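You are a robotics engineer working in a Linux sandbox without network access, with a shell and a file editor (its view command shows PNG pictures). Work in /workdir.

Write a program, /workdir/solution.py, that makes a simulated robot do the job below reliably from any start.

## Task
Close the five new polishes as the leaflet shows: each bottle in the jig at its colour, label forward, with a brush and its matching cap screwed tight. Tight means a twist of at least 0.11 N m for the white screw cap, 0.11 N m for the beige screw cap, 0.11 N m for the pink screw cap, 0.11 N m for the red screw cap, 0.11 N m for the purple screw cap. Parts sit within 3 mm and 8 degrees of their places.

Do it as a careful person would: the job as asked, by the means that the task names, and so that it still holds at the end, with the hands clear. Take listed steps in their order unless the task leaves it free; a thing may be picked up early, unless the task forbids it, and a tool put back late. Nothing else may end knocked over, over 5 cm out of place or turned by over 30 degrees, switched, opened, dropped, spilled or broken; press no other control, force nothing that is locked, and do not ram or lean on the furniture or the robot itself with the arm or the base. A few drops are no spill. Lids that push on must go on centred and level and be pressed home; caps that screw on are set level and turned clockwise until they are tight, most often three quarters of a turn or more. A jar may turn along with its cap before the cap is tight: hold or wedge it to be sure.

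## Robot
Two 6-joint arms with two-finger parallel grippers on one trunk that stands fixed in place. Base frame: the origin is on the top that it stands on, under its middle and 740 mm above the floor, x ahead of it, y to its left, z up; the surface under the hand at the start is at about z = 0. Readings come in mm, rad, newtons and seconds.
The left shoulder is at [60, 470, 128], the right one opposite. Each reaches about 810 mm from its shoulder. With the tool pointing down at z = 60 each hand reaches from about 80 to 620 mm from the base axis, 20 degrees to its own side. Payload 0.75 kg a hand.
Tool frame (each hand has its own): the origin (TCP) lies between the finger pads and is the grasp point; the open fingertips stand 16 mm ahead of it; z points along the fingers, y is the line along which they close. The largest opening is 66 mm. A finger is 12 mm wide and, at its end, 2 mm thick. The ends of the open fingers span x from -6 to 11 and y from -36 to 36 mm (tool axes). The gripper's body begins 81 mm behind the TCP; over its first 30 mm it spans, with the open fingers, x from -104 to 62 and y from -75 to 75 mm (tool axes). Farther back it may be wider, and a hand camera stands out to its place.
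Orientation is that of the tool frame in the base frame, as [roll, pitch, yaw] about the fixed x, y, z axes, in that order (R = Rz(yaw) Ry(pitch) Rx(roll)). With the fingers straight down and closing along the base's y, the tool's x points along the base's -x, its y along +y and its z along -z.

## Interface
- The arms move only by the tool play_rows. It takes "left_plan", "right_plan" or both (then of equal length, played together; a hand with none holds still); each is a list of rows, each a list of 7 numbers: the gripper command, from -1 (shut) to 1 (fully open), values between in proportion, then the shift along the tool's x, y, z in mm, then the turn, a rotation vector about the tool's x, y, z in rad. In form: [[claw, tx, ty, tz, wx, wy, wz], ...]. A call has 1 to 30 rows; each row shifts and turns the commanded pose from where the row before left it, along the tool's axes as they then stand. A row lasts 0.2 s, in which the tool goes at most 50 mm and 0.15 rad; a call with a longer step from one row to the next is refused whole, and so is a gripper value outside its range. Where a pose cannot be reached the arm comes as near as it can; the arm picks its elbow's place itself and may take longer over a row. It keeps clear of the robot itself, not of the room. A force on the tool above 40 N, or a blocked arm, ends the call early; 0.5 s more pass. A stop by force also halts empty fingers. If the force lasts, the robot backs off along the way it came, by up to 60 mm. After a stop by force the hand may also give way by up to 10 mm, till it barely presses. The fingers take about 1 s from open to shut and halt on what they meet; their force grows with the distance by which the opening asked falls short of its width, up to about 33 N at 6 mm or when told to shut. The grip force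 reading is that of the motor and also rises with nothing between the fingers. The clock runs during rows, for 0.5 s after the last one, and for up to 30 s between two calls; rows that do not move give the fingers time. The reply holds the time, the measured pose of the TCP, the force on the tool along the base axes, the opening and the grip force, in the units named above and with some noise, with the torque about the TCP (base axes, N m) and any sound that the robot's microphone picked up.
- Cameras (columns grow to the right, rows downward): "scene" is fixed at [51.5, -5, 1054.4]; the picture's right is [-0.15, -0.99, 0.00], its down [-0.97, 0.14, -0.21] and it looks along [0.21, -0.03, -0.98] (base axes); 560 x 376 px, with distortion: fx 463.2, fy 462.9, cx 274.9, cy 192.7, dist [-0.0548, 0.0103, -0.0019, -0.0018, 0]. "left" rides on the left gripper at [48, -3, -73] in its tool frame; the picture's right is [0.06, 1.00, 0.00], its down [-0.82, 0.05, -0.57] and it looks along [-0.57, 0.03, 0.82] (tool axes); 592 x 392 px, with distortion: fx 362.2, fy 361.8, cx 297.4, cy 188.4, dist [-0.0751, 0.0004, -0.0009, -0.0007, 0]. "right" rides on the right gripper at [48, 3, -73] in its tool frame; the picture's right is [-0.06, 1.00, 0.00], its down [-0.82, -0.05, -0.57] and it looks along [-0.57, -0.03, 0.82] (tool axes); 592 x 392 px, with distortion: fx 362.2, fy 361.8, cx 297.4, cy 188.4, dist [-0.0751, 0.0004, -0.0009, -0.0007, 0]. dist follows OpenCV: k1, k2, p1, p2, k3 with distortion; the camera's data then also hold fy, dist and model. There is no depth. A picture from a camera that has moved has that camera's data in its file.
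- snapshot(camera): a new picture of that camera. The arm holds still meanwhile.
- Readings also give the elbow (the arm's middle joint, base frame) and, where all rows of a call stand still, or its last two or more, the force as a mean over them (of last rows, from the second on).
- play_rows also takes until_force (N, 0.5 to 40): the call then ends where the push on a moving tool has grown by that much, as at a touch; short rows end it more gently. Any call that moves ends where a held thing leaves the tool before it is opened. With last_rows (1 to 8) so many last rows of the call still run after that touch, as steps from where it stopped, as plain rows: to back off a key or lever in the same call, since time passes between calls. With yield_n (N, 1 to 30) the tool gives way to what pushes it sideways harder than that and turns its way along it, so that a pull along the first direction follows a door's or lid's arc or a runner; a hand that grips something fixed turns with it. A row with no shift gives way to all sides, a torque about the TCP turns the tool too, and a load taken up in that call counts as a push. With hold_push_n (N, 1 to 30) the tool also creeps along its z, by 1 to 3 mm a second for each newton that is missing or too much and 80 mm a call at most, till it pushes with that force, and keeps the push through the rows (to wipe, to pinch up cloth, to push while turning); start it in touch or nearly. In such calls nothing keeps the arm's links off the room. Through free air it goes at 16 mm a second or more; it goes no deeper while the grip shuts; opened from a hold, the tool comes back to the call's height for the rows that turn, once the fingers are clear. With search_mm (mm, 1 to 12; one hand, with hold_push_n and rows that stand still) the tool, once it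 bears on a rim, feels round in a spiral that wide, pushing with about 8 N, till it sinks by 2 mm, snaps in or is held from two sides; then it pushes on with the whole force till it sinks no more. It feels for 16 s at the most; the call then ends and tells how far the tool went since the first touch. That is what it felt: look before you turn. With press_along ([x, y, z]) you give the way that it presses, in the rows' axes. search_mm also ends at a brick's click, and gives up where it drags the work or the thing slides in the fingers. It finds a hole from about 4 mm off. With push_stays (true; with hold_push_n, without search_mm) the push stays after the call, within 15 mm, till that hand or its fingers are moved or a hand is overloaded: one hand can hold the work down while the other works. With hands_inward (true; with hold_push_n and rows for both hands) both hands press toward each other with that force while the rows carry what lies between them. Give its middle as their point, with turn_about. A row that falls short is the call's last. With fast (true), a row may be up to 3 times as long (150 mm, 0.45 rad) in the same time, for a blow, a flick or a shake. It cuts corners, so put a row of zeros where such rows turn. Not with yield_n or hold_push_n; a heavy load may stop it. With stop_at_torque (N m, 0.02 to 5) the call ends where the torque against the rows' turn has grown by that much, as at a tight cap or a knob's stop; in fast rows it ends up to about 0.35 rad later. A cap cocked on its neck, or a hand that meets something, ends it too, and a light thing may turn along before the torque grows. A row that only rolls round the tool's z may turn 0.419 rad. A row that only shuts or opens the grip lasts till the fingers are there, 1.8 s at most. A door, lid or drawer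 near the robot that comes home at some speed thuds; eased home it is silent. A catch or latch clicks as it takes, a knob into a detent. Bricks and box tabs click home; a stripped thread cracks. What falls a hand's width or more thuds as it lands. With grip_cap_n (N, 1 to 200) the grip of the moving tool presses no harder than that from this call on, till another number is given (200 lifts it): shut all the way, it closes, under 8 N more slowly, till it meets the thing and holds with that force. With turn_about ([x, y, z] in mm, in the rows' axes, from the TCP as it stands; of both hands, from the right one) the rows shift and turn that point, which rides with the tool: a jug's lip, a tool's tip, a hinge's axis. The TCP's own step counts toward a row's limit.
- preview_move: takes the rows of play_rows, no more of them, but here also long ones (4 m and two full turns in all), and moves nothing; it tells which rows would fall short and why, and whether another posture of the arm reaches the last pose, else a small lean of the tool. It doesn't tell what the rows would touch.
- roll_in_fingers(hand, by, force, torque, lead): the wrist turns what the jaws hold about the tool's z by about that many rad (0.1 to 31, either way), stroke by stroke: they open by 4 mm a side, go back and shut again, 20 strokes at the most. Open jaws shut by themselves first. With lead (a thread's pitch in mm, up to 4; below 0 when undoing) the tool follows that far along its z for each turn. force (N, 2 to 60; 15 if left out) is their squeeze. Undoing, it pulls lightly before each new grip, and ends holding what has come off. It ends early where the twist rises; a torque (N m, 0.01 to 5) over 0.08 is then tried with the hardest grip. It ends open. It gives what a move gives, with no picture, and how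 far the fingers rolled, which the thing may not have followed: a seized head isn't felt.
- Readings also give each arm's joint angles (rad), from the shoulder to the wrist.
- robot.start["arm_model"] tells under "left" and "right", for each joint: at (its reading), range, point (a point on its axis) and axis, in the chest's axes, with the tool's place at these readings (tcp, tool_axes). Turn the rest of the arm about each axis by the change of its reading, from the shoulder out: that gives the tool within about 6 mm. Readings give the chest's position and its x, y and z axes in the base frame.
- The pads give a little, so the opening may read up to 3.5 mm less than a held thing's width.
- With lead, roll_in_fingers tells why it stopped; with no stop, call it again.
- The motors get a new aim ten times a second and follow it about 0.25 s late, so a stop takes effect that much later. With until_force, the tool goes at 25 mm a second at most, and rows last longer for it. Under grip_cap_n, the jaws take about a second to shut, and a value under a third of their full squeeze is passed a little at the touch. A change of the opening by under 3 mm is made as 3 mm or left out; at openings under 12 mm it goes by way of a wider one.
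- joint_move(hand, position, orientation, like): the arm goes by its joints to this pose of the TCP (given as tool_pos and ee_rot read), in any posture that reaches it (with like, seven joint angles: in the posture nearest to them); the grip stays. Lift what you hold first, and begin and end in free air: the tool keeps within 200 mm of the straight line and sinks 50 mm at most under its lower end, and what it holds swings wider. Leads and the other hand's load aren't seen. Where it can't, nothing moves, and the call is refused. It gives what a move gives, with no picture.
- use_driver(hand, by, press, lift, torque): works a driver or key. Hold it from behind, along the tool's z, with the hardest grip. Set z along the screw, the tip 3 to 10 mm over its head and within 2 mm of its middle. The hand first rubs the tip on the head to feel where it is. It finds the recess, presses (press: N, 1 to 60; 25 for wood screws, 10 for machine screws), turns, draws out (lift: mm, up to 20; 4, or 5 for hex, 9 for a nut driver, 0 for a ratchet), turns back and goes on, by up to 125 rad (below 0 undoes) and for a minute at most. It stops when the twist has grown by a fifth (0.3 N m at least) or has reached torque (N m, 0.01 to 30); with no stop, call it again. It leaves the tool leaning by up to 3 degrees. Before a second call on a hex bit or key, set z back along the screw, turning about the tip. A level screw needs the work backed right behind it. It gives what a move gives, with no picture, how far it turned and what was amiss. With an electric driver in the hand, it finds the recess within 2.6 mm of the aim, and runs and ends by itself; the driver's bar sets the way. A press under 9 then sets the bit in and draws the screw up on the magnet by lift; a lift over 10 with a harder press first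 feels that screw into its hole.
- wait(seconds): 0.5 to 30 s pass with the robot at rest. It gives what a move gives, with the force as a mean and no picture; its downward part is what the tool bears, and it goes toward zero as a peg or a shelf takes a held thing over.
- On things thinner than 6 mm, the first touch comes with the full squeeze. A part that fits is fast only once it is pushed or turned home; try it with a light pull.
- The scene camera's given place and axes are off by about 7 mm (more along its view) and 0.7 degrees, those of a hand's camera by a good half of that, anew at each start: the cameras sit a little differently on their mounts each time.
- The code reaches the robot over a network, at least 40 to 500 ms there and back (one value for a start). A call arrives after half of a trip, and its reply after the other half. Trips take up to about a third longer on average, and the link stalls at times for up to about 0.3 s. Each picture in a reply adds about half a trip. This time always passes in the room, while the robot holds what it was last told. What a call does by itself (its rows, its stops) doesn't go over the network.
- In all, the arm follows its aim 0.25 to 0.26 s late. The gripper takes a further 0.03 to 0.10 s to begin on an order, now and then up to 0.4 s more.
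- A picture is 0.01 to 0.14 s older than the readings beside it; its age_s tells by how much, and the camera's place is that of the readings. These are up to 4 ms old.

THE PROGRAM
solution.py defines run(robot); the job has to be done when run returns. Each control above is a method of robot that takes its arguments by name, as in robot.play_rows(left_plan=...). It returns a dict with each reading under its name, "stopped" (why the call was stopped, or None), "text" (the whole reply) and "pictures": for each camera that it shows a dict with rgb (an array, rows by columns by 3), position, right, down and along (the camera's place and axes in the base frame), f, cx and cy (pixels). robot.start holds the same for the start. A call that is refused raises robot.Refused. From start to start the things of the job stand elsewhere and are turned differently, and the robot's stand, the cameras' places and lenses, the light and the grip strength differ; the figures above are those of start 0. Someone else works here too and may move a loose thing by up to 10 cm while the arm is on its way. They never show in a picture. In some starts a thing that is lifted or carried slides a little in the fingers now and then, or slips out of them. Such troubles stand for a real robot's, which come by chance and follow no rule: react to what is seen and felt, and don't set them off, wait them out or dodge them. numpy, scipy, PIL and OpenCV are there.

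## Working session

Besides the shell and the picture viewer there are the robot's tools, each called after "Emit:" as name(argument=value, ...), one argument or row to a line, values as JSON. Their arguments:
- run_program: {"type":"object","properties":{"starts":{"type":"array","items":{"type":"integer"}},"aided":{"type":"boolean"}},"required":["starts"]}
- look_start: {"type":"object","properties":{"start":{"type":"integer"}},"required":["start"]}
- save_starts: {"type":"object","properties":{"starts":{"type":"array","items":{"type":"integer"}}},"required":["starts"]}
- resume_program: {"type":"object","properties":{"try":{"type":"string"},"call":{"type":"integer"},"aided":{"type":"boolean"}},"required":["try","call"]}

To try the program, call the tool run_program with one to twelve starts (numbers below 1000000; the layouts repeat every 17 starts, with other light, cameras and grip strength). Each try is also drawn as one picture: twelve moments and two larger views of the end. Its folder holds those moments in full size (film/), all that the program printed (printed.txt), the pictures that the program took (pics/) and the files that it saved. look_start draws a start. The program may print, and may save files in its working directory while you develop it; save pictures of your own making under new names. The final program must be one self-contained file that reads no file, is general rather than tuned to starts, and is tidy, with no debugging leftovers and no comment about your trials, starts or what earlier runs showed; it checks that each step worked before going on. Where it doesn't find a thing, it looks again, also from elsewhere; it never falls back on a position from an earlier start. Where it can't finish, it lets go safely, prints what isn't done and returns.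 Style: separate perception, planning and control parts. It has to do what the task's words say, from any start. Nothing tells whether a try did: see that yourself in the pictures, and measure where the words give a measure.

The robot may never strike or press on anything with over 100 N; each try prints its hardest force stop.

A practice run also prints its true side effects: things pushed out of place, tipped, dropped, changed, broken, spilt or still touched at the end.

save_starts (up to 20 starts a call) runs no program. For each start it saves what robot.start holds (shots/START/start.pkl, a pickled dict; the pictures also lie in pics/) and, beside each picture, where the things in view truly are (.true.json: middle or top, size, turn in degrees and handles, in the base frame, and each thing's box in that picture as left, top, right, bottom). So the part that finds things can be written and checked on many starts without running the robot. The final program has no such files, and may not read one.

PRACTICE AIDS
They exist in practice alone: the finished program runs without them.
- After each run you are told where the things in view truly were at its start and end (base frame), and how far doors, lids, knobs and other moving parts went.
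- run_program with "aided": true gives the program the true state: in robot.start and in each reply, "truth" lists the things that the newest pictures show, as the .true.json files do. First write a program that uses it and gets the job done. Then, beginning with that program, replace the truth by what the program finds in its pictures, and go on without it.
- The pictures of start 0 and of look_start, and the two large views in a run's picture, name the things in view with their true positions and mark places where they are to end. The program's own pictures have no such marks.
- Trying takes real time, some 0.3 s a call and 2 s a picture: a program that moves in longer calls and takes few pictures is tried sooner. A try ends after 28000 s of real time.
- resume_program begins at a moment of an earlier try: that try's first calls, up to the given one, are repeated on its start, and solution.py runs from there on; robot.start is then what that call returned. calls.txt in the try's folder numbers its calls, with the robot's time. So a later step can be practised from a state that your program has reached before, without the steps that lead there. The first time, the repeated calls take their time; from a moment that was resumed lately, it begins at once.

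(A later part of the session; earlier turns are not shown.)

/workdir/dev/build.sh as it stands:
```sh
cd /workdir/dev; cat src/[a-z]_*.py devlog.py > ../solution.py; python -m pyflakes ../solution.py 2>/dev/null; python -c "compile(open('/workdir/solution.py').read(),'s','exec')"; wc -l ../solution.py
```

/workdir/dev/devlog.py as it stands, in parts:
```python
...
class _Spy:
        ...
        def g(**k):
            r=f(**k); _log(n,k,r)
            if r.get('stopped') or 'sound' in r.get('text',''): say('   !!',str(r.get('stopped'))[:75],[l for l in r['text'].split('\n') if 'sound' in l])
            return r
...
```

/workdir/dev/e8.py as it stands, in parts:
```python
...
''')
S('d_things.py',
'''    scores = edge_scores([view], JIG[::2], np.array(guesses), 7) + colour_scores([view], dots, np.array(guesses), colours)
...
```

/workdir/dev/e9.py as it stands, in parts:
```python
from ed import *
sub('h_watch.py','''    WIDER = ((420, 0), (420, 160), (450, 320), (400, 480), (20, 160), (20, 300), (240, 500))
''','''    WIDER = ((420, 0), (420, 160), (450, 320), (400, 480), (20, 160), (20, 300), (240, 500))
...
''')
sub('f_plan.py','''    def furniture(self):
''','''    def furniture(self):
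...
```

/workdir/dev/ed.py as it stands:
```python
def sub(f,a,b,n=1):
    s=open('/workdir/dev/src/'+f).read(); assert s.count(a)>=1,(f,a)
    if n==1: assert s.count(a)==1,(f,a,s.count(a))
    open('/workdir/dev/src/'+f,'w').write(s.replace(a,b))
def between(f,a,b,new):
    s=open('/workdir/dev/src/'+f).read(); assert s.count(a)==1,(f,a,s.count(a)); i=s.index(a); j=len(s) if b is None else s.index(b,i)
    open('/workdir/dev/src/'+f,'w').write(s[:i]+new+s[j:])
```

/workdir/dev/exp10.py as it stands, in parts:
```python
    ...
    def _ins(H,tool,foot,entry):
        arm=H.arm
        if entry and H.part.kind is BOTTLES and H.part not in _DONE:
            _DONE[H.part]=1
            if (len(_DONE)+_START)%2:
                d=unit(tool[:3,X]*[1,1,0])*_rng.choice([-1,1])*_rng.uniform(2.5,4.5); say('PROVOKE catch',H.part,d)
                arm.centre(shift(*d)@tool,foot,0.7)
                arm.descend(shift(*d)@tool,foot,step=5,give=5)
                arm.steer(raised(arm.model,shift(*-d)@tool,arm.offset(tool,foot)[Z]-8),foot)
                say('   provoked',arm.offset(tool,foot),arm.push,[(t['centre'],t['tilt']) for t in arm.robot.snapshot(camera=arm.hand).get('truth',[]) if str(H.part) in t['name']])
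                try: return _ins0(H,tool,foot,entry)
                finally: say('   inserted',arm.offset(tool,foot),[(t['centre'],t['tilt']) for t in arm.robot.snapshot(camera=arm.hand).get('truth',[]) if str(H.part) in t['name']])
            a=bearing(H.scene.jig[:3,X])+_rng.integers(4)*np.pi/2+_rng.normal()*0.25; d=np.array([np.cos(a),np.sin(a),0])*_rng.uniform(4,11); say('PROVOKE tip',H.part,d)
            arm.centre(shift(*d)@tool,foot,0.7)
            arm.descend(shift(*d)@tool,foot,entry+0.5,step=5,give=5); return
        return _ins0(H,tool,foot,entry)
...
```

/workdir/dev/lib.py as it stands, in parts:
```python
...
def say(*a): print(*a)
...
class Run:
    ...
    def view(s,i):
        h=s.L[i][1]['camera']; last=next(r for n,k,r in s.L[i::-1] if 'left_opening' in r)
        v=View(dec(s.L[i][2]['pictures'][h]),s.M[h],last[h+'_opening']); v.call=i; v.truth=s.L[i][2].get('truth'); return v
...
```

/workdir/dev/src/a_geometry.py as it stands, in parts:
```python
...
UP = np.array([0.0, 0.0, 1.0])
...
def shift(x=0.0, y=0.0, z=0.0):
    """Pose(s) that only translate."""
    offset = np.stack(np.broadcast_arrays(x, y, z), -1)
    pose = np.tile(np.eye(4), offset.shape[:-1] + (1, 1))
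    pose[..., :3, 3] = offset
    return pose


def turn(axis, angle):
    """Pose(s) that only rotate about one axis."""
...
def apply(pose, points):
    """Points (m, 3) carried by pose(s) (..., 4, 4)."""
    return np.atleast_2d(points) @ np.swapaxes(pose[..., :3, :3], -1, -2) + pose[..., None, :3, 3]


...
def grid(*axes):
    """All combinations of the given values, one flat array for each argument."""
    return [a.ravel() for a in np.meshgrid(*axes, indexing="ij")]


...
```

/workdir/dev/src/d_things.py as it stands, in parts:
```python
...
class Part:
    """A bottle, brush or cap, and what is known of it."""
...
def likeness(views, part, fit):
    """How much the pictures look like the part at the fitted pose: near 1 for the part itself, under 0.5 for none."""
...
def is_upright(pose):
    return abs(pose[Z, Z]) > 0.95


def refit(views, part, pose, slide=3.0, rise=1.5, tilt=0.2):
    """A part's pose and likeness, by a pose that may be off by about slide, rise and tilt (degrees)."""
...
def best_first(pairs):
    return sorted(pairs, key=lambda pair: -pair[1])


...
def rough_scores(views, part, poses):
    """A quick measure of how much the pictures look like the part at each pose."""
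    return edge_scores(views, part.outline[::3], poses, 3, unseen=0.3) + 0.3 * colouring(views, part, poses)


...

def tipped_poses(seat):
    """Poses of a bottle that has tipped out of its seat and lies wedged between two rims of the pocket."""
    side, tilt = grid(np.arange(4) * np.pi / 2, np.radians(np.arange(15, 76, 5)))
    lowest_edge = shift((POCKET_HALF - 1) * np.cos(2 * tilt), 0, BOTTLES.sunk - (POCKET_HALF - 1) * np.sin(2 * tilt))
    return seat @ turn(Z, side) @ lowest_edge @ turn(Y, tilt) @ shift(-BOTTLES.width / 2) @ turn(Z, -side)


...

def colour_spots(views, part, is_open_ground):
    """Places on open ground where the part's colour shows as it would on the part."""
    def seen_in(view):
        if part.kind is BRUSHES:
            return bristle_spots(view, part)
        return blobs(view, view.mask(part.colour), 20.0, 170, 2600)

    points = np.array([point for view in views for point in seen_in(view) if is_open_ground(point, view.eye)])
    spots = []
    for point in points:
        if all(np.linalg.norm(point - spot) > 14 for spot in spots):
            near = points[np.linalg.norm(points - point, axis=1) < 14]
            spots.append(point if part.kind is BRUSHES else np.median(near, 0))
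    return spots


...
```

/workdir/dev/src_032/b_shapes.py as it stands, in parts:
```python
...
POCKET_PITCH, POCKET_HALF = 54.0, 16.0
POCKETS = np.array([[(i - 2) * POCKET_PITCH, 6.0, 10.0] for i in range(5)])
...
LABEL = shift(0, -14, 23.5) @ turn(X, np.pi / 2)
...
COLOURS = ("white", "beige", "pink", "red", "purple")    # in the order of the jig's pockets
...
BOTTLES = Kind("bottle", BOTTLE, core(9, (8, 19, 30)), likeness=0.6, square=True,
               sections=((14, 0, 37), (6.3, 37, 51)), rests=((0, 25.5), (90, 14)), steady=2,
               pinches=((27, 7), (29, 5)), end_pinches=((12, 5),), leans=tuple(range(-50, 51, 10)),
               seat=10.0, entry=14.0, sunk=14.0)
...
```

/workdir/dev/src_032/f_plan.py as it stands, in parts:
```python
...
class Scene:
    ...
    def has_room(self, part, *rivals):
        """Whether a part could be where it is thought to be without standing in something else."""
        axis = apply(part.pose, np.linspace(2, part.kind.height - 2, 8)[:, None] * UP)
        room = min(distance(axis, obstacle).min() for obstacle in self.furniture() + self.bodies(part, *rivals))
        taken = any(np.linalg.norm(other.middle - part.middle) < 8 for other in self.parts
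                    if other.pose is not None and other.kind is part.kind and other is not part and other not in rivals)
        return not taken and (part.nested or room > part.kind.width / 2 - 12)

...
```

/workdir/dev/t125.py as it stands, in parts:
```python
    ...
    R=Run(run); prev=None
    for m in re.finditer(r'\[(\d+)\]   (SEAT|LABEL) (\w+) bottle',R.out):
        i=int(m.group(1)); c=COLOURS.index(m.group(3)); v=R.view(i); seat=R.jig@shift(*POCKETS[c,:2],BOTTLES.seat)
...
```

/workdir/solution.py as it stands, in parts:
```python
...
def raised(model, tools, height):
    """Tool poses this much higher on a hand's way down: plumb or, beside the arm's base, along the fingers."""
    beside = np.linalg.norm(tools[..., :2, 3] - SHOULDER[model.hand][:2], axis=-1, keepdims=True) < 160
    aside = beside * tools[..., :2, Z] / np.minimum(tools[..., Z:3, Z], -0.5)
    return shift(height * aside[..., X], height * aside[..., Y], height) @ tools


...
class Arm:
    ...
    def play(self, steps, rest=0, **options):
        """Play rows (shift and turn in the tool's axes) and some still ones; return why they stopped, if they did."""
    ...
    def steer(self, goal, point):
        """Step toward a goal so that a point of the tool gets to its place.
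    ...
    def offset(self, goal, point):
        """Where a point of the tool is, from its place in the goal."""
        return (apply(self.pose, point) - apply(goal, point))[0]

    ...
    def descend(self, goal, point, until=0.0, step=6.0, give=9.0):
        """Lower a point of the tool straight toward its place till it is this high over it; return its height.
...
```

```bash
cd /workdir; grep -h -A40 "PROVOKE" runs/037_start400005/out.txt | grep -v "over \|descend\|centre\|alt \|HOLD\|AIM\|follow\|evidence" | cut -c1-230 | head -120
```

```text
[107] PROVOKE tip purple bottle [9.24 1.5  0.  ]
[115]    TRUE [([387.0, 81.0, 50.0], 19.0, 0)]
[115]   SEAT purple bottle [-1.04 -1.49 -0.05] 0.56
[118]   LABEL purple bottle [-1.6   0.    0.   -0.61] -2.2 0.73
[120]   LABEL purple bottle [-0.5   0.    0.   -0.61] 1.1 1.01
[120]      nested purple bottle [(1.0, 0.46), (12.0, 0.6), (19.0, 0.54), (25.0, 0.53), (51.0, 0.47), (41.0, 0.53), (36.0, 0.51)]
[120]   LOST purple bottle [374.15  82.88  42.5 ]
[120] SETBACK in carry the purple bottle has tipped in its pocket
[122] SETBACK the purple bottle did not get to its place
[126]   JIG (array([ 0.05,  0.14,  0.41,  0.87,  0.12, -0.01]), 0.8)
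[128]      nested purple bottle [(1.0, 0.0), (30.0, 0.0), (32.0, 0.0), (35.0, 0.0), (44.0, 0.0), (66.0, 0.0), (64.0, 0.0)]
[128]      nested purple bottle [(1.0, 0.58), (25.0, 0.59), (46.0, 0.55), (30.0, 0.58), (22.0, 0.59), (58.0, 0.5), (64.0, 0.5)]
[128]   search purple bottle [350.88 103.27 206.35] [(array([374.,  83.,  42.]), 0.59)]
[132]      nested purple bottle [(1.0, 0.45), (12.0, 0.51), (19.0, 0.45), (24.0, 0.46), (30.0, 0.45), (37.0, 0.45), (41.0, 0.46)]
[132]   CONFIRM purple bottle [380.57  84.29  45.16] 12.0 True 0.51
[134]      nested purple bottle [(1.0, 0.0), (14.0, 0.0), (58.0, 0.0), (20.0, 0.0), (14.0, 0.0), (55.0, 0.0), (23.0, 0.0)]
[134]      nested purple bottle [(1.0, 0.0), (66.0, 0.0), (62.0, 0.0), (58.0, 0.0), (67.0, 0.0), (63.0, 0.0), (14.0, 0.0)]
[134]   search purple bottle [255.43 111.99 258.48] []
[136]      nested purple bottle [(1.0, 0.47), (41.0, 0.55), (35.0, 0.57), (46.0, 0.53), (14.0, 0.61), (15.0, 0.46), (43.0, 0.56)]
[136]   search purple bottle [341.69 195.03 254.88] [(array([374.,  83.,  42.]), 0.61)]
[138]      nested purple bottle [(1.0, 0.57), (15.0, 0.72), (21.0, 0.66), (31.0, 0.61), (27.0, 0.62), (73.0, 0.51), (70.0, 0.53)]
[138]   search purple bottle [401.26 133.78 243.2 ] [(array([374.,  83.,  42.]), 0.72)]
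[141]      nested purple bottle [(1.0, 0.0), (14.0, 0.0), (72.0, 0.0), (69.0, 0.0), (34.0, 0.0), (29.0, 0.0), (64.0, 0.0)]
[141]      nested purple bottle [(1.0, 0.0), (34.0, 0.0), (13.0, 0.0), (31.0, 0.0), (44.0, 0.0), (35.0, 0.0), (62.0, 0.0)]
[141]      nested purple bottle [(1.0, 0.51), (13.0, 0.57), (56.0, 0.55), (17.0, 0.55), (23.0, 0.52), (51.0, 0.54), (47.0, 0.52)]
[141]   search purple bottle [320.48 -69.91 238.09] [(array([374.,  83.,  42.]), 0.57)]
[144]      nested purple bottle [(1.0, 0.0), (13.0, 0.0), (64.0, 0.0), (24.0, 0.0), (68.0, 0.0), (56.0, 0.0), (27.0, 0.0)]
[144]      nested purple bottle [(1.0, 0.38), (67.0, 0.57), (14.0, 0.71), (49.0, 0.52), (45.0, 0.54), (54.0, 0.51), (60.0, 0.53)]
[144]   search purple bottle [301.37 106.17 252.72] [(array([374.,  83.,  42.]), 0.71)]
[146]   search purple bottle [387.84 180.18 257.93] []
[148]      nested purple bottle [(1.0, 0.55), (20.0, 0.73), (16.0, 0.72), (25.0, 0.47), (35.0, 0.51), (51.0, 0.48), (55.0, 0.53)]
[148]   search purple bottle [335.21  93.48 226.9 ] [(array([374.,  83.,  42.]), 0.73)]
[150]   search purple bottle [338.96  94.49 231.42] []
[152]      nested purple bottle [(1.0, 0.45), (14.0, 0.65), (18.0, 0.6), (38.0, 0.51), (29.0, 0.57), (26.0, 0.58), (44.0, 0.46)]
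[152]   search purple bottle [296.06 257.7  255.83] [(array([374.,  83.,  42.]), 0.65)]
--
[406] PROVOKE catch red bottle [ 0.92 -2.61 -0.  ]
[413]    provoked [-0.33  0.12  9.41] 0.44 [([325.0, 63.0, 45.0], 1)]
[418]    inserted [ 0.62 -0.16  1.39] [([326.0, 62.0, 37.0], 1)]
[421]    TRUE [([326.0, 63.0, 36.0], 20.0, 0)]
[421]   SEAT red bottle [ 0.36 -0.13  0.88] 0.92
[424]   LABEL red bottle [ 1.6   0.    0.   -0.76] 3.3 0.75
[424]      nested red bottle [(1.0, 0.88), (62.0, 0.63), (65.0, 0.63), (74.0, 0.48), (57.0, 0.54), (82.0, 0.44), (51.0, 0.49)]
[424] MOVE pink bottle 2 left  -0.0 0.0 0.0 True 3.0 [282.43 383.59  33.82]
[436]   gripped pink bottle 27.6 [-0.69  0.07 -1.27  0.05  0.18 -0.03]
[436]   LOST pink bottle [282.55 383.62  33.56]
[449] PROVOKE tip pink bottle [-6.95 -1.35  0.  ]
[453]    TRUE [([282.0, 48.0, 35.0], 19.0, 59)]
[453]   SEAT pink bottle [1.68 0.93 0.56] 0.77
[456]   LABEL pink bottle [-1.6  0.   0.  -0.7] -3.1 0.74
[459]   LABEL pink bottle [-2.  -1.6  0.  -0.7] -5.0 0.88
[459]      nested pink bottle [(1.0, 0.58), (58.0, 0.83), (58.0, 0.83), (59.0, 0.82), (56.0, 0.83), (63.0, 0.76), (55.0, 0.82)]
[459]   LOST pink bottle [272.24  47.12  42.5 ]
[459] SETBACK in carry the pink bottle has tipped in its pocket
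[461] SETBACK the pink bottle did not get to its place
[465]   JIG (array([-0.2 ,  0.11,  0.03,  0.56, -0.04, -0.01]), 0.82)
[467]      nested pink bottle [(1.0, 0.0), (66.0, 0.0), (58.0, 0.0), (69.0, 0.0), (50.0, 0.0), (73.0, 0.0), (60.0, 0.0)]
[467]      nested pink bottle [(1.0, 0.73), (57.0, 0.83), (64.0, 0.79), (59.0, 0.82), (73.0, 0.8), (71.0, 0.8), (55.0, 0.82)]
[467]   search pink bottle [247.09  77.91 257.27] [(array([272.,  47.,  42.]), 0.83)]
[472]      nested pink bottle [(1.0, 0.53), (59.0, 0.77), (59.0, 0.78), (59.0, 0.78), (56.0, 0.76), (51.0, 0.7), (65.0, 0.71)]
[472]   CONFIRM pink bottle [279.85  50.1   35.49] 59.0 True 0.78
[472] MOVE pink bottle 2 left  -30.0 30.0 29.0 True 2.7 [279.85  50.1   35.49]
[488]   gripped pink bottle 27.4 [ 0.21 -0.09 -0.21 -0.13  0.06 -0.21]
[488]   LOST pink bottle [279.81  50.28  35.52]
--
[540] PROVOKE catch white bottle [ 1.08 -3.07  0.  ]
[548]    provoked [-0.01  0.52 10.9 ] 0.6 [([173.0, 10.0, 45.0], 0)]
[555]    inserted [ 0.92 -0.18  3.87] [([174.0, 9.0, 38.0], 2)]
[558]    TRUE [([173.0, 10.0, 36.0], 18.0, 0)]
[558]   SEAT white bottle [-0.14  0.4   1.13] 0.88
[561]   LABEL white bottle [ 1.6 -1.6  0.   0. ] 3.3 0.85
[561]      nested white bottle [(1.0, 0.84), (54.0, 0.53), (50.0, 0.54), (61.0, 0.53), (67.0, 0.53), (48.0, 0.54), (65.0, 0.54)]
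[561] MOVE beige bottle 1 left  -0.0 0.0 0.0 True 3.0 [343.03 267.42  33.79]
[573]   gripped beige bottle 27.0 [-0.02  0.42 -1.41 -0.46  0.12  0.2 ]
[573]   LOST beige bottle [343.06 267.34  33.58]
[587] PROVOKE tip beige bottle [-3.55  3.11  0.  ]
[593]    TRUE [([220.0, 30.0, 50.0], 19.0, 0)]
[593]   SEAT beige bottle [-1.62 -1.59  1.84] 0.67
[596]   LABEL beige bottle [ 1.6 -1.6  0.   0. ] 2.2 0.87
[596]      nested beige bottle [(1.0, 0.57), (15.0, 0.49), (74.0, 0.45), (77.0, 0.45), (18.0, 0.5), (20.0, 0.49), (40.0, 0.49)]
[598] RESULT white brush
[598] RESULT beige brush
[598] RESULT pink brush
[598] RESULT red brush
[598] RESULT purple brush
[598] cpu 150.469798877 MB 482
```

```bash
cd /workdir; grep -h "provoked\|inserted\|FELT" runs/037_start40000[0-5]/out.txt | cut -c1-110; echo; for s in 0 1 2 3 4; do grep -h "TRUE\|CONFIRM\|MOVE.*bottle" runs/037_start40000$s/out.txt | grep -A2 "TRUE.*, [1-9][0-9])" | cut -c1-120; done
```

```text
[172]    provoked [-0.95 -2.81 15.1 ] 4.63 [([323.0, 6.0, 49.0], 1)]
[175]   FELT [-0.87  0.12  1.78] 0, 0.0], [0.0, 0.0, 1.0]] stopped in row 2 (left hand): it sank and bears aga
[180]    inserted [ 0.1  -0.54  1.17] [([324.0, 8.0, 36.0], 0)]
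[320]    provoked [-0.02 -1.19  2.23] -0.39 [([329.0, 109.0, 38.0], 3)]
[325]    inserted [ 1.06 -1.27  0.88] [([330.0, 109.0, 36.0], 2)]
[450]    provoked [ 1.44 -2.97 13.28] 23.17 [([331.0, 216.0, 49.0], 1)]
[452]   FELT [-0.06 -1.51  0.12] 0, 0.0], [0.0, 0.0, 1.0]] stopped in row 2 (left hand): it sank and bears aga
[454]    inserted [-0.06 -1.51  0.12] [([330.0, 218.0, 36.0], 1)]
[200]    provoked [ 0.64 -0.51  7.  ] -0.5 [([257.0, -3.0, 43.0], 0)]
[206]    inserted [ 0.47 -1.23  0.24] [([257.0, -4.0, 36.0], 0)]
[332]    provoked [ 0.42  0.5  12.1 ] 2.13 [([256.0, 105.0, 47.0], 1)]
[337]    inserted [ 0.49 -0.19  0.87] [([257.0, 103.0, 36.0], 1)]
[114]    provoked [ 0.17 -0.16  3.06] -0.68 [([366.0, -109.0, 38.0], 1)]
[120]    inserted [-0.15 -0.26  1.24] [([366.0, -109.0, 36.0], 2)]
[212]   FELT [-0.57 -0.68  0.93] , 0.0], [0.0, 0.0, 1.0]] stopped in row 2 (right hand): it sank and bears aga
[253]    provoked [-1.77 -3.34 14.77] 6.67 [([317.0, -14.0, 50.0], 0)]
[255]   FELT [0.53 0.19 1.3 ] 0, 0.0], [0.0, 0.0, 1.0]] stopped in row 2 (left hand): it sank and bears again,
[260]    inserted [ 0.67 -0.04  0.67] [([320.0, -11.0, 36.0], 1)]
[429]    provoked [-0.38 -5.5  14.8 ] 15.3 [([272.0, 81.0, 50.0], 0)]
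[431]   FELT [0.47 0.01 1.5 ] 0, 0.0], [0.0, 0.0, 1.0]] stopped in row 2 (left hand): it sank and bears again,
[434]    inserted [ 0.41 -0.17  0.97] [([273.0, 86.0, 36.0], 0)]
[206]    provoked [-0.55  0.41  1.43] 17.01 [([256.0, -4.0, 36.0], 0)]
[210]    inserted [-0.62  0.81  1.44] [([256.0, -3.0, 36.0], 0)]
[334]    provoked [ 3.68 -0.96 15.58] 15.83 [([260.0, 103.0, 50.0], 1)]
[336]   FELT [-0.91  0.91  2.19] 0, 0.0], [0.0, 0.0, 1.0]] stopped in row 2 (left hand): it sank and bears aga
[340]    inserted [-0.01 -0.17  1.47] [([257.0, 103.0, 36.0], 0)]
[113]    provoked [ 1.58  5.63 14.53] 11.12 [([308.0, -152.0, 49.0], 1)]
[115]   FELT [-0.42 -1.55  0.99] , 0.0], [0.0, 0.0, 1.0]] stopped in row 2 (right hand): it sank and bears aga
[118]    inserted [-0.18 -0.05  0.35] [([306.0, -157.0, 36.0], 0)]
[246]    provoked [-0.52 -0.03  0.58] -0.85 [([305.0, -50.0, 36.0], 1)]
[248]    inserted [-0.33 -0.03  0.68] [([306.0, -50.0, 36.0], 1)]
[382]    provoked [ 6.1  -2.67 14.91] 10.14 [([312.0, 57.0, 50.0], 2)]
[384]   FELT [-0.9   0.12  1.07] 0, 0.0], [0.0, 0.0, 1.0]] stopped in row 2 (left hand): it sank and bears aga
[387]    inserted [-0.67 -0.51  0.72] [([306.0, 58.0, 36.0], 0)]
[413]    provoked [-0.33  0.12  9.41] 0.44 [([325.0, 63.0, 45.0], 1)]
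[418]    inserted [ 0.62 -0.16  1.39] [([326.0, 62.0, 37.0], 1)]
[548]    provoked [-0.01  0.52 10.9 ] 0.6 [([173.0, 10.0, 45.0], 0)]
[555]    inserted [ 0.92 -0.18  3.87] [([174.0, 9.0, 38.0], 2)]

[364]    TRUE [([322.0, 165.0, 35.0], -90.0, 59)]
[380]   CONFIRM beige bottle [320.76 165.73  35.82] 58.0 True 0.74
[380] MOVE beige bottle 1 left  -30.0 30.0 28.0 True 2.7 [320.76 165.73  35.82]
[112]    TRUE [([248.0, -58.0, 35.0], -90.0, 59)]
[130]   CONFIRM purple bottle [250.84 -57.63  35.77] 58.0 True 0.67
[130] MOVE purple bottle 4 right  -30.0 30.0 28.0 True 2.7 [250.84 -57.63  35.77]
--
[245]    TRUE [([256.0, 58.0, 35.0], -90.0, 59)]
[263]   CONFIRM pink bottle [259.64  59.44  35.62] 59.0 True 0.79
[263] MOVE pink bottle 2 left  10.0 10.0 49.0 True 2.3 [259.64  59.44  35.62]
--
[375]    TRUE [([255.0, 151.0, 35.0], -90.0, 59)]
[392]   CONFIRM white bottle [258.96 150.91  35.93] 57.0 True 0.78
[392] MOVE white bottle 0 left  -30.0 30.0 27.0 True 2.6 [258.96 150.91  35.93]
[170]    TRUE [([339.0, -53.0, 35.0], 116.0, 59)]
[185]   CONFIRM beige bottle [341.79 -51.72  35.84] 57.0 True 0.76
[185] MOVE beige bottle 1 right  -30.0 30.0 27.0 True 2.7 [341.79 -51.72  35.84]
--
[303]    TRUE [([298.0, 31.0, 35.0], 116.0, 59)]
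[323]   CONFIRM red bottle [301.4   30.28  35.4 ] 58.0 True 0.8
[323] MOVE red bottle 3 right  -30.0 30.0 28.0 False 2.7 [301.4   30.28  35.4 ]
[115]    TRUE [([248.0, -58.0, 35.0], -90.0, 59)]
[134]   CONFIRM purple bottle [250.37 -58.98  35.48] 58.0 True 0.78
[134] MOVE purple bottle 4 right  -30.0 30.0 28.0 True 2.6 [250.37 -58.98  35.48]
--
[248]    TRUE [([256.0, 58.0, 35.0], -90.0, 59)]
[266]   CONFIRM pink bottle [258.95  57.34  35.02] 59.0 True 0.74
[266] MOVE pink bottle 2 left  -30.0 30.0 29.0 True 2.2 [258.95  57.34  35.02]
--
[381]    TRUE [([256.0, 166.0, 35.0], -90.0, 59)]
[398]   CONFIRM white bottle [259.33 165.35  35.11] 59.0 True 0.7
[398] MOVE white bottle 0 left  -10.0 10.0 49.0 True 2.6 [259.33 165.35  35.11]
[159]    TRUE [([299.0, -104.0, 35.0], -90.0, 59)]
[174]   CONFIRM red bottle [ 292.28 -104.84   35.66] 57.0 True 0.75
[174] MOVE red bottle 3 right  -30.0 30.0 27.0 True 2.7 [ 292.28 -104.84   35.66]
--
[287]    TRUE [([298.0, 5.0, 35.0], -90.0, 59)]
[307]   CONFIRM beige bottle [292.23   3.74  35.63] 58.0 True 0.81
[310] MOVE beige bottle 1 left  -20.0 20.0 38.0 True 2.6 [292.23   3.82  35.74]
```

```bash
cd /workdir/dev; python - <<'E'
from ed import *
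between('d_things.py','def tipped_poses(seat):','def colour_spots(','''def stuck_poses(seat):
    """Two sets of poses of a bottle that has missed its seat: tipped and wedged in the pocket, and on its rim."""
    side, tilt = grid(np.arange(4) * np.pi / 2, np.radians(np.arange(15, 76, 5)))
    lowest_edge = shift((POCKET_HALF - 1) * np.cos(2 * tilt), 0, BOTTLES.sunk - (POCKET_HALF - 1) * np.sin(2 * tilt))
    tipped = turn(Z, side) @ lowest_edge @ turn(Y, tilt) @ shift(-BOTTLES.width / 2) @ turn(Z, -side)
    return seat @ tipped, seat @ shift(*grid(np.arange(-12, 13, 3), np.arange(-12, 13, 3)), BOTTLES.sunk)


def fit_nested(part):
    """A part that is thought to stand in a hole, as its views show it, and its likeness. A bottle may be stuck."""
    def fitted(guess, pose):
        pose, like = refit(part.views, guess, pose, slide=2.0, rise=1.0, tilt=0.2 if is_upright(pose) else 2.0)
        return replace(guess, pose=pose), like

    fits, stuck = [fitted(part, part.pose)], replace(part, sunk=1.0)
    for poses in stuck_poses(part.pose) if part.kind is BOTTLES else ():
        fits += [fitted(stuck, pose) for pose in poses[np.argsort(-rough_scores(part.views, stuck, poses))[:4]]]
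    say('     nested',part,[(int(np.degrees(np.arccos(0.9999*g.pose[Z,Z]))),round(l,2)) for g,l in fits])
    return best_first(fits)[0]


''')
sub('h_watch.py','has tipped in its pocket','is stuck in the mouth of its pocket')
sub('f_plan.py','np.linspace(2, part.kind.height - 2, 8)','np.linspace(5, part.kind.height - 2, 8)')
E
cat > t126.py <<'E'
from lib import *
import re,sys,lib
S=[]
def _say(*a): S.append(a)
lib.say=_say
D=[]
for run in sorted(os.path.basename(d) for p in sys.argv[1:] for d in glob.glob(f'/workdir/runs/{p}_*')):
    if run=='037_start400000': continue
    R=Run(run); V=[]; true=None
    lines=R.out.split('\n')
    for j,l in enumerate(lines):
        if 'TRUE' in l: true=l[l.index('TRUE')+5:]
        m=re.match(r'\[(\d+)\]   (SEAT|LABEL) (\w+) bottle',l)
        if m:
            i=int(m.group(1)); c=COLOURS.index(m.group(3))
            if m.group(2)=='SEAT':
                if 'SEAT' not in lines[j-1]: V=[R.view(i)]
                continue
            V.append(R.view(i))
            if any('LABEL' in x for x in lines[j+1:j+2]): continue
            seat=R.jig@shift(*POCKETS[c,:2],BOTTLES.seat); g,like=fit_nested(Part(BOTTLES,c,seat,sunk=14.0,views=V,pocket=c))
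            f=S[-1][2]; up=f[0][1]; t=max(x[1] for x in f[1:5]); r=max(x[1] for x in f[5:])
            bad=true is not None and '36.0]' not in true
            D.append((bad,max(t,r)-up,up,t,r,len(V),run,i,true if bad else '',apply(g.pose,25.5*UP)[0].round()))
for d in D:
    if d[0]: print(np.array(d[1:6]),*d[6:])
G=sorted([d for d in D if not d[0]],key=lambda d:-d[1]); print(len(G))
for d in G[:6]: print(np.array(d[1:6]),*d[6:])
E
(python t126.py 037 030 > /tmp/o1 & python t126.py 032 034 > /tmp/o2; wait); cat /tmp/o1 /tmp/o2
```

```text
[0.28 0.42 0.7  0.38 3.  ] 037_start400001 117 [([248.0, -58.0, 35.0], -90.0, 59)] [251. -58.  35.]
[0.25 0.47 0.72 0.44 3.  ] 037_start400001 250 [([256.0, 58.0, 35.0], -90.0, 59)] [259.  59.  36.]
[0.23 0.57 0.8  0.47 3.  ] 037_start400001 380 [([255.0, 151.0, 35.0], -90.0, 59)] [259. 151.  36.]
[0.26 0.52 0.78 0.38 3.  ] 037_start400002 175 [([339.0, -53.0, 35.0], 116.0, 59)] [342. -52.  36.]
[0.22 0.61 0.83 0.46 3.  ] 037_start400002 308 [([298.0, 31.0, 35.0], 116.0, 59)] [301.  30.  35.]
[0.28 0.5  0.78 0.39 3.  ] 037_start400003 120 [([248.0, -58.0, 35.0], -90.0, 59)] [251. -59.  35.]
[0.25 0.41 0.66 0.39 3.  ] 037_start400003 253 [([256.0, 58.0, 35.0], -90.0, 59)] [259.  57.  36.]
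[0.24 0.46 0.7  0.33 3.  ] 037_start400003 386 [([256.0, 166.0, 35.0], -90.0, 59)] [259. 165.  36.]
[0.3  0.46 0.76 0.41 3.  ] 037_start400004 164 [([299.0, -104.0, 35.0], -90.0, 59)] [ 293. -105.   35.]
[0.29 0.46 0.75 0.37 3.  ] 037_start400004 292 [([298.0, 5.0, 35.0], -90.0, 59)] [292.   4.  36.]
[0.34 0.46 0.57 0.8  3.  ] 037_start400005 120 [([387.0, 81.0, 50.0], 19.0, 0)] [384.  83.  49.]
[0.25 0.58 0.83 0.45 3.  ] 037_start400005 459 [([282.0, 48.0, 35.0], 19.0, 59)] [279.  50.  36.]
[0.26 0.57 0.5  0.83 2.  ] 037_start400005 596 [([220.0, 30.0, 50.0], 19.0, 0)] [217.  31.  50.]
84
[-0.12  0.83  0.71  0.52  2.  ] 030_start212 132  [259. -57.  36.]
[-0.13  0.71  0.58  0.36  2.  ] 037_start400004 212  [ 301. -105.   36.]
[-0.15  0.69  0.54  0.3   2.  ] 037_start400001 167  [259. -57.  36.]
[-0.15  0.79  0.64  0.58  2.  ] 030_start214 294  [258. 156.  37.]
[-0.15  0.76  0.61  0.4   2.  ] 037_start400002 126  [ 368. -108.   36.]
[-0.15  0.73  0.58  0.35  2.  ] 037_start400003 171  [259. -59.  36.]
70
[-0.13  0.74  0.61  0.43  2.  ] 032_start235 114  [ 206. -111.   35.]
[-0.14  0.79  0.65  0.45  2.  ] 032_start218 119  [ 206. -110.   35.]
[-0.14  0.75  0.61  0.39  2.  ] 032_start247 115  [ 368. -108.   36.]
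[-0.15  0.73  0.58  0.45  2.  ] 032_start235 274  [208. 105.  36.]
[-0.16  0.74  0.58  0.47  2.  ] 032_start216 299  [171.  12.  36.]
[-0.17  0.84  0.67  0.65  2.  ] 032_start234 278  [276. 161.  36.]
```

```bash
cd /workdir/dev; python - <<'E'
s=open('exp10.py').read()
s=s.replace("""                arm.descend(shift(*d)@tool,foot,step=5,give=5)
                arm.steer(raised(arm.model,shift(*-d)@tool,arm.offset(tool,foot)[Z]-8),foot)
""","""                arm.descend(shift(*d)@tool,foot,entry+1,step=5,give=5)
                arm.play([],rest=3,grip_cap_n=int(_rng.integers(5,9)))
                for k in range(1,int(_rng.integers(2,5))): arm.steer(raised(arm.model,shift(*d*(1-0.7*k))@tool,entry-4*k),foot)
                arm.play([],rest=3,grip_cap_n=200)
""").replace("_rng.uniform(2.5,4.5)","_rng.uniform(3,4.5)").replace("_rng.normal()*0.25","_rng.normal()*0.6")
open('exp10.py','w').write(s)
E
sh build.sh; cat exp10.py >> ../solution.py
```

```text
2347 ../solution.py
```

Emit:
run_program(
  starts=[400006,400007,400010,400011,400012,400021],
  aided=true,
)

```text
start 400006: the program ran to its end; ended at 713 s after 425 calls; force stops 0; side effects: none; picture: runs/038_start400006/film.png
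truly, at the start (base frame, mm): capping jig middle [275.0, 51.0, 12.0], turned 83.0 degrees; square white bottle middle [247.0, 307.0, 34.0], turned 149.0 degrees; polish brush middle [303.0, -144.0, 38.0], turned -90.0 degrees; square beige bottle middle [296.0, 256.0, 34.0], turned -90.0 degrees; polish brush middle [303.0, -181.0, 38.0], turned -90.0 degrees; square pink bottle middle [224.0, 380.0, 34.0], turned -90.0 degrees; polish brush middle [303.0, -218.0, 38.0], turned -90.0 degrees; square red bottle middle [296.0, 318.0, 34.0], turned -90.0 degrees; polish brush middle [303.0, -255.0, 38.0], turned -90.0 degrees; square purple bottle middle [224.0, 256.0, 34.0], turned -90.0 degrees; polish brush middle [303.0, -292.0, 38.0], turned -90.0 degrees; white screw cap middle [186.0, -284.0, 19.0], turned 42.0 degrees; beige screw cap middle [148.0, -220.0, 11.0], turned -118.0 degrees; pink screw cap middle [134.0, -339.0, 11.0], turned 55.0 degrees; red screw cap middle [221.0, -137.0, 19.0], turned -7.0 degrees; purple screw cap middle [240.0, -218.0, 24.0], turned -90.0 degrees
truly, at the end (base frame, mm): capping jig middle [275.0, 51.0, 12.0], turned 83.0 degrees; square white bottle middle [257.0, -55.0, 36.0], turned 84.0 degrees; polish brush middle [303.0, -144.0, 38.0], turned -90.0 degrees; square beige bottle middle [263.0, -2.0, 36.0], turned 83.0 degrees; polish brush middle [303.0, -181.0, 38.0], turned -90.0 degrees; square pink bottle middle [269.0, 52.0, 36.0], turned 83.0 degrees; polish brush middle [303.0, -218.0, 38.0], turned -90.0 degrees; square red bottle middle [276.0, 105.0, 36.0], turned 84.0 degrees; polish brush middle [303.0, -255.0, 38.0], turned -90.0 degrees; square purple bottle middle [282.0, 159.0, 36.0], turned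 83.0 degrees; polish brush middle [303.0, -292.0, 38.0], turned -90.0 degrees; white screw cap middle [186.0, -284.0, 19.0], turned 42.0 degrees; beige screw cap middle [148.0, -220.0, 11.0], turned -118.0 degrees; pink screw cap middle [134.0, -339.0, 11.0], turned 55.0 degrees; red screw cap middle [221.0, -137.0, 19.0], turned -7.0 degrees; purple screw cap middle [240.0, -218.0, 24.0], turned -90.0 degrees
setback: the white bottle does not go in
setback: the beige bottle is stuck in the mouth of its pocket
setback: the beige bottle did not get to its place
setback: the red bottle is stuck in the mouth of its pocket
setback: the red bottle did not get to its place
white polish: not done, it has no brush
beige polish: not done, it has no brush
pink polish: not done, it has no brush
red polish: not done, it has no brush
purple polish: not done, it has no brush

start 400007: the program ran to its end; ended at 1018 s after 495 calls; force stops 0; side effects: none; picture: runs/038_start400007/film.png
truly, at the start (base frame, mm): capping jig middle [200.0, 0.0, 12.0], turned -90.0 degrees; square white bottle middle [179.0, 251.0, 34.0], turned -176.0 degrees; polish brush middle [222.0, -194.0, 38.0], turned -97.0 degrees; square beige bottle middle [246.0, 206.0, 34.0], turned -90.0 degrees; polish brush middle [217.0, -231.0, 38.0], turned -97.0 degrees; square pink bottle middle [174.0, 330.0, 34.0], turned -90.0 degrees; polish brush middle [213.0, -267.0, 38.0], turned -97.0 degrees; square red bottle middle [246.0, 268.0, 34.0], turned -90.0 degrees; polish brush middle [208.0, -304.0, 38.0], turned -97.0 degrees; square purple bottle middle [174.0, 206.0, 34.0], turned -90.0 degrees; white screw cap middle [290.0, -405.0, 11.0], turned -48.0 degrees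; beige screw cap middle [160.0, -184.0, 24.0], turned -97.0 degrees; pink screw cap middle [216.0, -422.0, 11.0], turned 51.0 degrees; red screw cap middle [124.0, -216.0, 24.0], turned -97.0 degrees; purple screw cap middle [165.0, -319.0, 19.0], turned -118.0 degrees; polish batch leaflet middle [432.0, 5.0, 133.0], turned -86.0 degrees
truly, at the end (base frame, mm): capping jig middle [200.0, 0.0, 12.0], turned -90.0 degrees; square white bottle middle [205.0, 108.0, 36.0], turned -90.0 degrees; polish brush middle [222.0, -194.0, 38.0], turned -97.0 degrees; square beige bottle middle [206.0, 54.0, 36.0], turned -90.0 degrees; polish brush middle [217.0, -231.0, 38.0], turned -97.0 degrees; square pink bottle middle [205.0, -1.0, 36.0], turned -90.0 degrees; polish brush middle [213.0, -267.0, 38.0], turned -97.0 degrees; square red bottle middle [206.0, -54.0, 36.0], turned -90.0 degrees; polish brush middle [208.0, -304.0, 38.0], turned -97.0 degrees; square purple bottle middle [206.0, -108.0, 36.0], turned -90.0 degrees; white screw cap middle [290.0, -405.0, 11.0], turned -48.0 degrees; beige screw cap middle [160.0, -184.0, 24.0], turned -97.0 degrees; pink screw cap middle [216.0, -422.0, 11.0], turned 51.0 degrees; red screw cap middle [124.0, -216.0, 24.0], turned -97.0 degrees; purple screw cap middle [165.0, -319.0, 19.0], turned -118.0 degrees; cap board middle [170.0, -262.0, 27.0], turned -97.0 degrees
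setback: the purple bottle is stuck in the mouth of its pocket
setback: the purple bottle did not get to its place
setback: something was moved near the red bottle
setback: the red bottle does not go in
setback: the pink bottle is stuck in the mouth of its pocket
setback: the pink bottle did not get to its place
setback: the beige bottle does not go in
setback: the white bottle is stuck in the mouth of its pocket
setback: the white bottle did not get to its place
white polish: not done, it has no brush
beige polish: not done, it has no brush
pink polish: not done, it has no brush
red polish: not done, it has no brush
purple polish: not done, it has no brush

start 400010: the program ran to its end; ended at 810 s after 440 calls; force stops 0; side effects: none; picture: runs/038_start400010/film.png
truly, at the start (base frame, mm): capping jig middle [300.0, 0.0, 12.0], turned -90.0 degrees; square white bottle middle [274.0, 268.0, 34.0], turned -90.0 degrees; polish brush middle [353.0, -194.0, 38.0], turned -90.0 degrees; square beige bottle middle [346.0, 206.0, 34.0], turned -90.0 degrees; polish brush middle [353.0, -231.0, 38.0], turned -90.0 degrees; square pink bottle middle [299.0, 327.0, 34.0], turned -11.0 degrees; polish brush middle [353.0, -268.0, 38.0], turned -90.0 degrees; square red bottle middle [322.0, 264.0, 34.0], turned -15.0 degrees; polish brush middle [353.0, -305.0, 38.0], turned -90.0 degrees; square purple bottle middle [274.0, 206.0, 34.0], turned -90.0 degrees; polish brush middle [353.0, -342.0, 38.0], turned -90.0 degrees; white screw cap middle [167.0, -364.0, 11.0], turned 11.0 degrees; beige screw cap middle [185.0, -128.0, 11.0], turned 110.0 degrees; pink screw cap middle [354.0, -421.0, 11.0], turned 170.0 degrees; red screw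 cap middle [166.0, -220.0, 11.0], turned 17.0 degrees; purple screw cap middle [283.0, -280.0, 19.0], turned 10.0 degrees
truly, at the end (base frame, mm): capping jig middle [300.0, 0.0, 12.0], turned -90.0 degrees; square white bottle middle [306.0, 108.0, 36.0], turned -91.0 degrees; polish brush middle [353.0, -194.0, 38.0], turned -90.0 degrees; square beige bottle middle [306.0, 54.0, 36.0], turned -90.0 degrees; square pink bottle middle [306.0, 0.0, 36.0], turned -90.0 degrees; square red bottle middle [306.0, -53.0, 36.0], turned -89.0 degrees; square purple bottle middle [306.0, -108.0, 36.0], turned -90.0 degrees; polish brush middle [353.0, -342.0, 38.0], turned -90.0 degrees; white screw cap middle [167.0, -364.0, 11.0], turned 11.0 degrees; beige screw cap middle [185.0, -128.0, 11.0], turned 110.0 degrees; pink screw cap middle [354.0, -421.0, 11.0], turned 170.0 degrees; red screw cap middle [166.0, -220.0, 11.0], turned 17.0 degrees; purple screw cap middle [283.0, -280.0, 19.0], turned 10.0 degrees; bottle board middle [310.0, 268.0, 4.0], turned -90.0 degrees; cap board middle [310.0, -268.0, 27.0], turned -90.0 degrees
setback: the red bottle is stuck in the mouth of its pocket
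setback: the red bottle did not get to its place
setback: the pink bottle does not go in
setback: the beige bottle is not where it was put
setback: the beige bottle did not get to its place
setback: the white bottle does not go in
white polish: not done, it has no brush
beige polish: not done, it has no brush
pink polish: not done, it has no brush
red polish: not done, it has no brush
purple polish: not done, it has no brush

start 400011: the program ran to its end; ended at 975 s after 577 calls; force stops 0; side effects: none; picture: runs/038_start400011/film.png
truly, at the start (base frame, mm): capping jig middle [300.0, 0.0, 12.0], turned -90.0 degrees; square white bottle middle [273.0, 267.0, 34.0], turned -80.0 degrees; polish brush middle [353.0, -194.0, 38.0], turned -90.0 degrees; square beige bottle middle [355.0, 219.0, 34.0], turned -80.0 degrees; polish brush middle [353.0, -231.0, 38.0], turned -90.0 degrees; square pink bottle middle [263.0, 328.0, 34.0], turned -80.0 degrees; polish brush middle [353.0, -268.0, 38.0], turned -90.0 degrees; square red bottle middle [319.0, 296.0, 34.0], turned 64.0 degrees; polish brush middle [353.0, -305.0, 38.0], turned -90.0 degrees; square purple bottle middle [284.0, 206.0, 34.0], turned -80.0 degrees; polish brush middle [353.0, -342.0, 38.0], turned -90.0 degrees; white screw cap middle [195.0, -306.0, 11.0], turned -176.0 degrees; beige screw cap middle [214.0, -179.0, 16.0], turned 169.0 degrees; pink screw cap middle [187.0, -362.0, 11.0], turned -67.0 degrees; red screw cap middle [276.0, -178.0, 19.0], turned 51.0 degrees; purple screw cap middle [305.0, -232.0, 19.0], turned -74.0 degrees
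truly, at the end (base frame, mm): capping jig middle [300.0, 0.0, 12.0], turned -90.0 degrees; square white bottle middle [305.0, 109.0, 36.0], turned -90.0 degrees; polish brush middle [353.0, -194.0, 38.0], turned -90.0 degrees; square beige bottle middle [307.0, 54.0, 36.0], turned -90.0 degrees; polish brush middle [353.0, -231.0, 38.0], turned -90.0 degrees; square pink bottle middle [306.0, 0.0, 36.0], turned -90.0 degrees; polish brush middle [353.0, -268.0, 38.0], turned -90.0 degrees; square red bottle middle [306.0, -54.0, 36.0], turned -90.0 degrees; polish brush middle [353.0, -305.0, 38.0], turned -90.0 degrees; square purple bottle middle [306.0, -108.0, 36.0], turned -91.0 degrees; polish brush middle [353.0, -342.0, 38.0], turned -90.0 degrees; white screw cap middle [195.0, -306.0, 11.0], turned -176.0 degrees; beige screw cap middle [214.0, -179.0, 16.0], turned 169.0 degrees; pink screw cap middle [187.0, -362.0, 11.0], turned -67.0 degrees; red screw cap middle [276.0, -178.0, 19.0], turned 51.0 degrees; purple screw cap middle [305.0, -232.0, 19.0], turned -74.0 degrees
setback: the purple bottle is stuck in the mouth of its pocket
setback: the purple bottle did not get to its place
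setback: the red bottle does not go in
setback: the red bottle does not go in
setback: the red bottle does not go in
setback: the red bottle had to be put down
setback: the pink bottle is stuck in the mouth of its pocket
setback: the pink bottle did not get to its place
setback: the beige bottle does not go in
setback: the white bottle is stuck in the mouth of its pocket
setback: the white bottle did not get to its place
white polish: not done, it has no brush
beige polish: not done, it has no brush
pink polish: not done, it has no brush
red polish: not done, it has no brush
purple polish: not done, it has no brush

start 400012: the program ran to its end; ended at 991 s after 576 calls; force stops 0; side effects: none; picture: runs/038_start400012/film.png
truly, at the start (base frame, mm): capping jig middle [250.0, 50.0, 12.0], turned -90.0 degrees; square white bottle middle [232.0, 323.0, 34.0], turned -92.0 degrees; polish brush middle [303.0, -144.0, 38.0], turned -90.0 degrees; square beige bottle middle [302.0, 259.0, 34.0], turned -92.0 degrees; polish brush middle [303.0, -181.0, 38.0], turned -90.0 degrees; square pink bottle middle [238.0, 367.0, 34.0], turned 98.0 degrees; polish brush middle [303.0, -218.0, 38.0], turned -90.0 degrees; square red bottle middle [304.0, 321.0, 34.0], turned -92.0 degrees; polish brush middle [303.0, -255.0, 38.0], turned -90.0 degrees; square purple bottle middle [230.0, 262.0, 34.0], turned -92.0 degrees; polish brush middle [303.0, -292.0, 38.0], turned -90.0 degrees; white screw cap middle [195.0, -240.0, 19.0], turned -80.0 degrees; beige screw cap middle [124.0, -99.0, 11.0], turned 166.0 degrees; pink screw cap middle [195.0, -386.0, 11.0], turned -122.0 degrees; red screw cap middle [180.0, -173.0, 19.0], turned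 -135.0 degrees; purple screw cap middle [272.0, -224.0, 19.0], turned -86.0 degrees
truly, at the end (base frame, mm): capping jig middle [251.0, 50.0, 12.0], turned -90.0 degrees; square white bottle middle [258.0, 158.0, 36.0], turned -90.0 degrees; square beige bottle middle [257.0, 104.0, 36.0], turned -90.0 degrees; square pink bottle middle [257.0, 50.0, 36.0], turned -90.0 degrees; polish brush middle [303.0, -218.0, 38.0], turned -90.0 degrees; square red bottle middle [256.0, -4.0, 36.0], turned -90.0 degrees; polish brush middle [303.0, -255.0, 38.0], turned -90.0 degrees; square purple bottle middle [257.0, -58.0, 36.0], turned -90.0 degrees; polish brush middle [303.0, -292.0, 38.0], turned -90.0 degrees; white screw cap middle [195.0, -240.0, 19.0], turned -80.0 degrees; beige screw cap middle [124.0, -99.0, 11.0], turned 166.0 degrees; pink screw cap middle [195.0, -386.0, 11.0], turned -122.0 degrees; red screw cap middle [180.0, -173.0, 19.0], turned -135.0 degrees; purple screw cap middle [272.0, -224.0, 19.0], turned -86.0 degrees; bottle board middle [268.0, 322.0, 4.0], turned -92.0 degrees; cap board middle [260.0, -218.0, 27.0], turned -90.0 degrees
setback: the red bottle is stuck in the mouth of its pocket
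setback: the red bottle did not get to its place
setback: the pink bottle does not go in
setback: the beige bottle is stuck in the mouth of its pocket
setback: the beige bottle did not get to its place
setback: the left arm was stopped: stopped in row 5 (left hand): the held thing left the tool; the commanded pose is now the measured one
setback: the white bottle did not get to its place
setback: the white bottle does not go in
setback: the white bottle does not go in
setback: the white bottle cannot be set the way it is held
setback: the white bottle had to be put down
white polish: not done, it has no brush
beige polish: not done, it has no brush
pink polish: not done, it has no brush
red polish: not done, it has no brush
purple polish: not done, it has no brush

start 400021: the program ran to its end; ended at 910 s after 503 calls; force stops 0; side effects: none; picture: runs/038_start400021/film.png
truly, at the start (base frame, mm): capping jig middle [300.0, -50.0, 12.0], turned -90.0 degrees; square white bottle middle [274.0, 218.0, 34.0], turned -90.0 degrees; polish brush middle [353.0, -238.0, 38.0], turned -89.0 degrees; square beige bottle middle [323.0, 156.0, 34.0], turned -120.0 degrees; polish brush middle [353.0, -275.0, 38.0], turned -89.0 degrees; square pink bottle middle [274.0, 280.0, 34.0], turned -90.0 degrees; polish brush middle [354.0, -312.0, 38.0], turned -89.0 degrees; square red bottle middle [326.0, 235.0, 34.0], turned 139.0 degrees; polish brush middle [354.0, -349.0, 38.0], turned -89.0 degrees; square purple bottle middle [274.0, 156.0, 34.0], turned -90.0 degrees; polish brush middle [355.0, -386.0, 38.0], turned -89.0 degrees; white screw cap middle [285.0, -385.0, 19.0], turned 152.0 degrees; beige screw cap middle [161.0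, -175.0, 11.0], turned 133.0 degrees; pink screw cap middle [163.0, -388.0, 11.0], turned 1.0 degrees; red screw cap middle [264.0, -247.0, 19.0], turned -20.0 degrees; purple screw cap middle [306.0, -301.0, 19.0], turned -27.0 degrees
truly, at the end (base frame, mm): capping jig middle [300.0, -50.0, 12.0], turned -90.0 degrees; square white bottle middle [307.0, 58.0, 36.0], turned -90.0 degrees; polish brush middle [353.0, -238.0, 38.0], turned -89.0 degrees; square beige bottle middle [307.0, 4.0, 36.0], turned -90.0 degrees; polish brush middle [353.0, -275.0, 38.0], turned -89.0 degrees; square pink bottle middle [306.0, -50.0, 36.0], turned -89.0 degrees; polish brush middle [354.0, -312.0, 38.0], turned -89.0 degrees; square red bottle middle [307.0, -104.0, 36.0], turned -90.0 degrees; polish brush middle [354.0, -349.0, 38.0], turned -89.0 degrees; square purple bottle middle [307.0, -158.0, 36.0], turned -90.0 degrees; polish brush middle [355.0, -386.0, 38.0], turned -89.0 degrees; white screw cap middle [285.0, -385.0, 19.0], turned 152.0 degrees; beige screw cap middle [161.0, -175.0, 11.0], turned 133.0 degrees; pink screw cap middle [163.0, -388.0, 11.0], turned 1.0 degrees; red screw cap middle [264.0, -247.0, 19.0], turned -20.0 degrees; purple screw cap middle [306.0, -301.0, 19.0], turned -27.0 degrees
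setback: the purple bottle is stuck in the mouth of its pocket
setback: the purple bottle did not get to its place
setback: the red bottle does not go in
setback: the pink bottle is stuck in the mouth of its pocket
setback: the pink bottle did not get to its place
setback: the white bottle is not where it was put
setback: the white bottle did not get to its place
setback: the left arm was stopped: stopped in row 6 (left hand): the held thing left the tool; the commanded pose is now the measured one
setback: the white bottle did not get to its place
white polish: not done, it has no brush
beige polish: not done, it has no brush
pink polish: not done, it has no brush
red polish: not done, it has no brush
purple polish: not done, it has no brush
```

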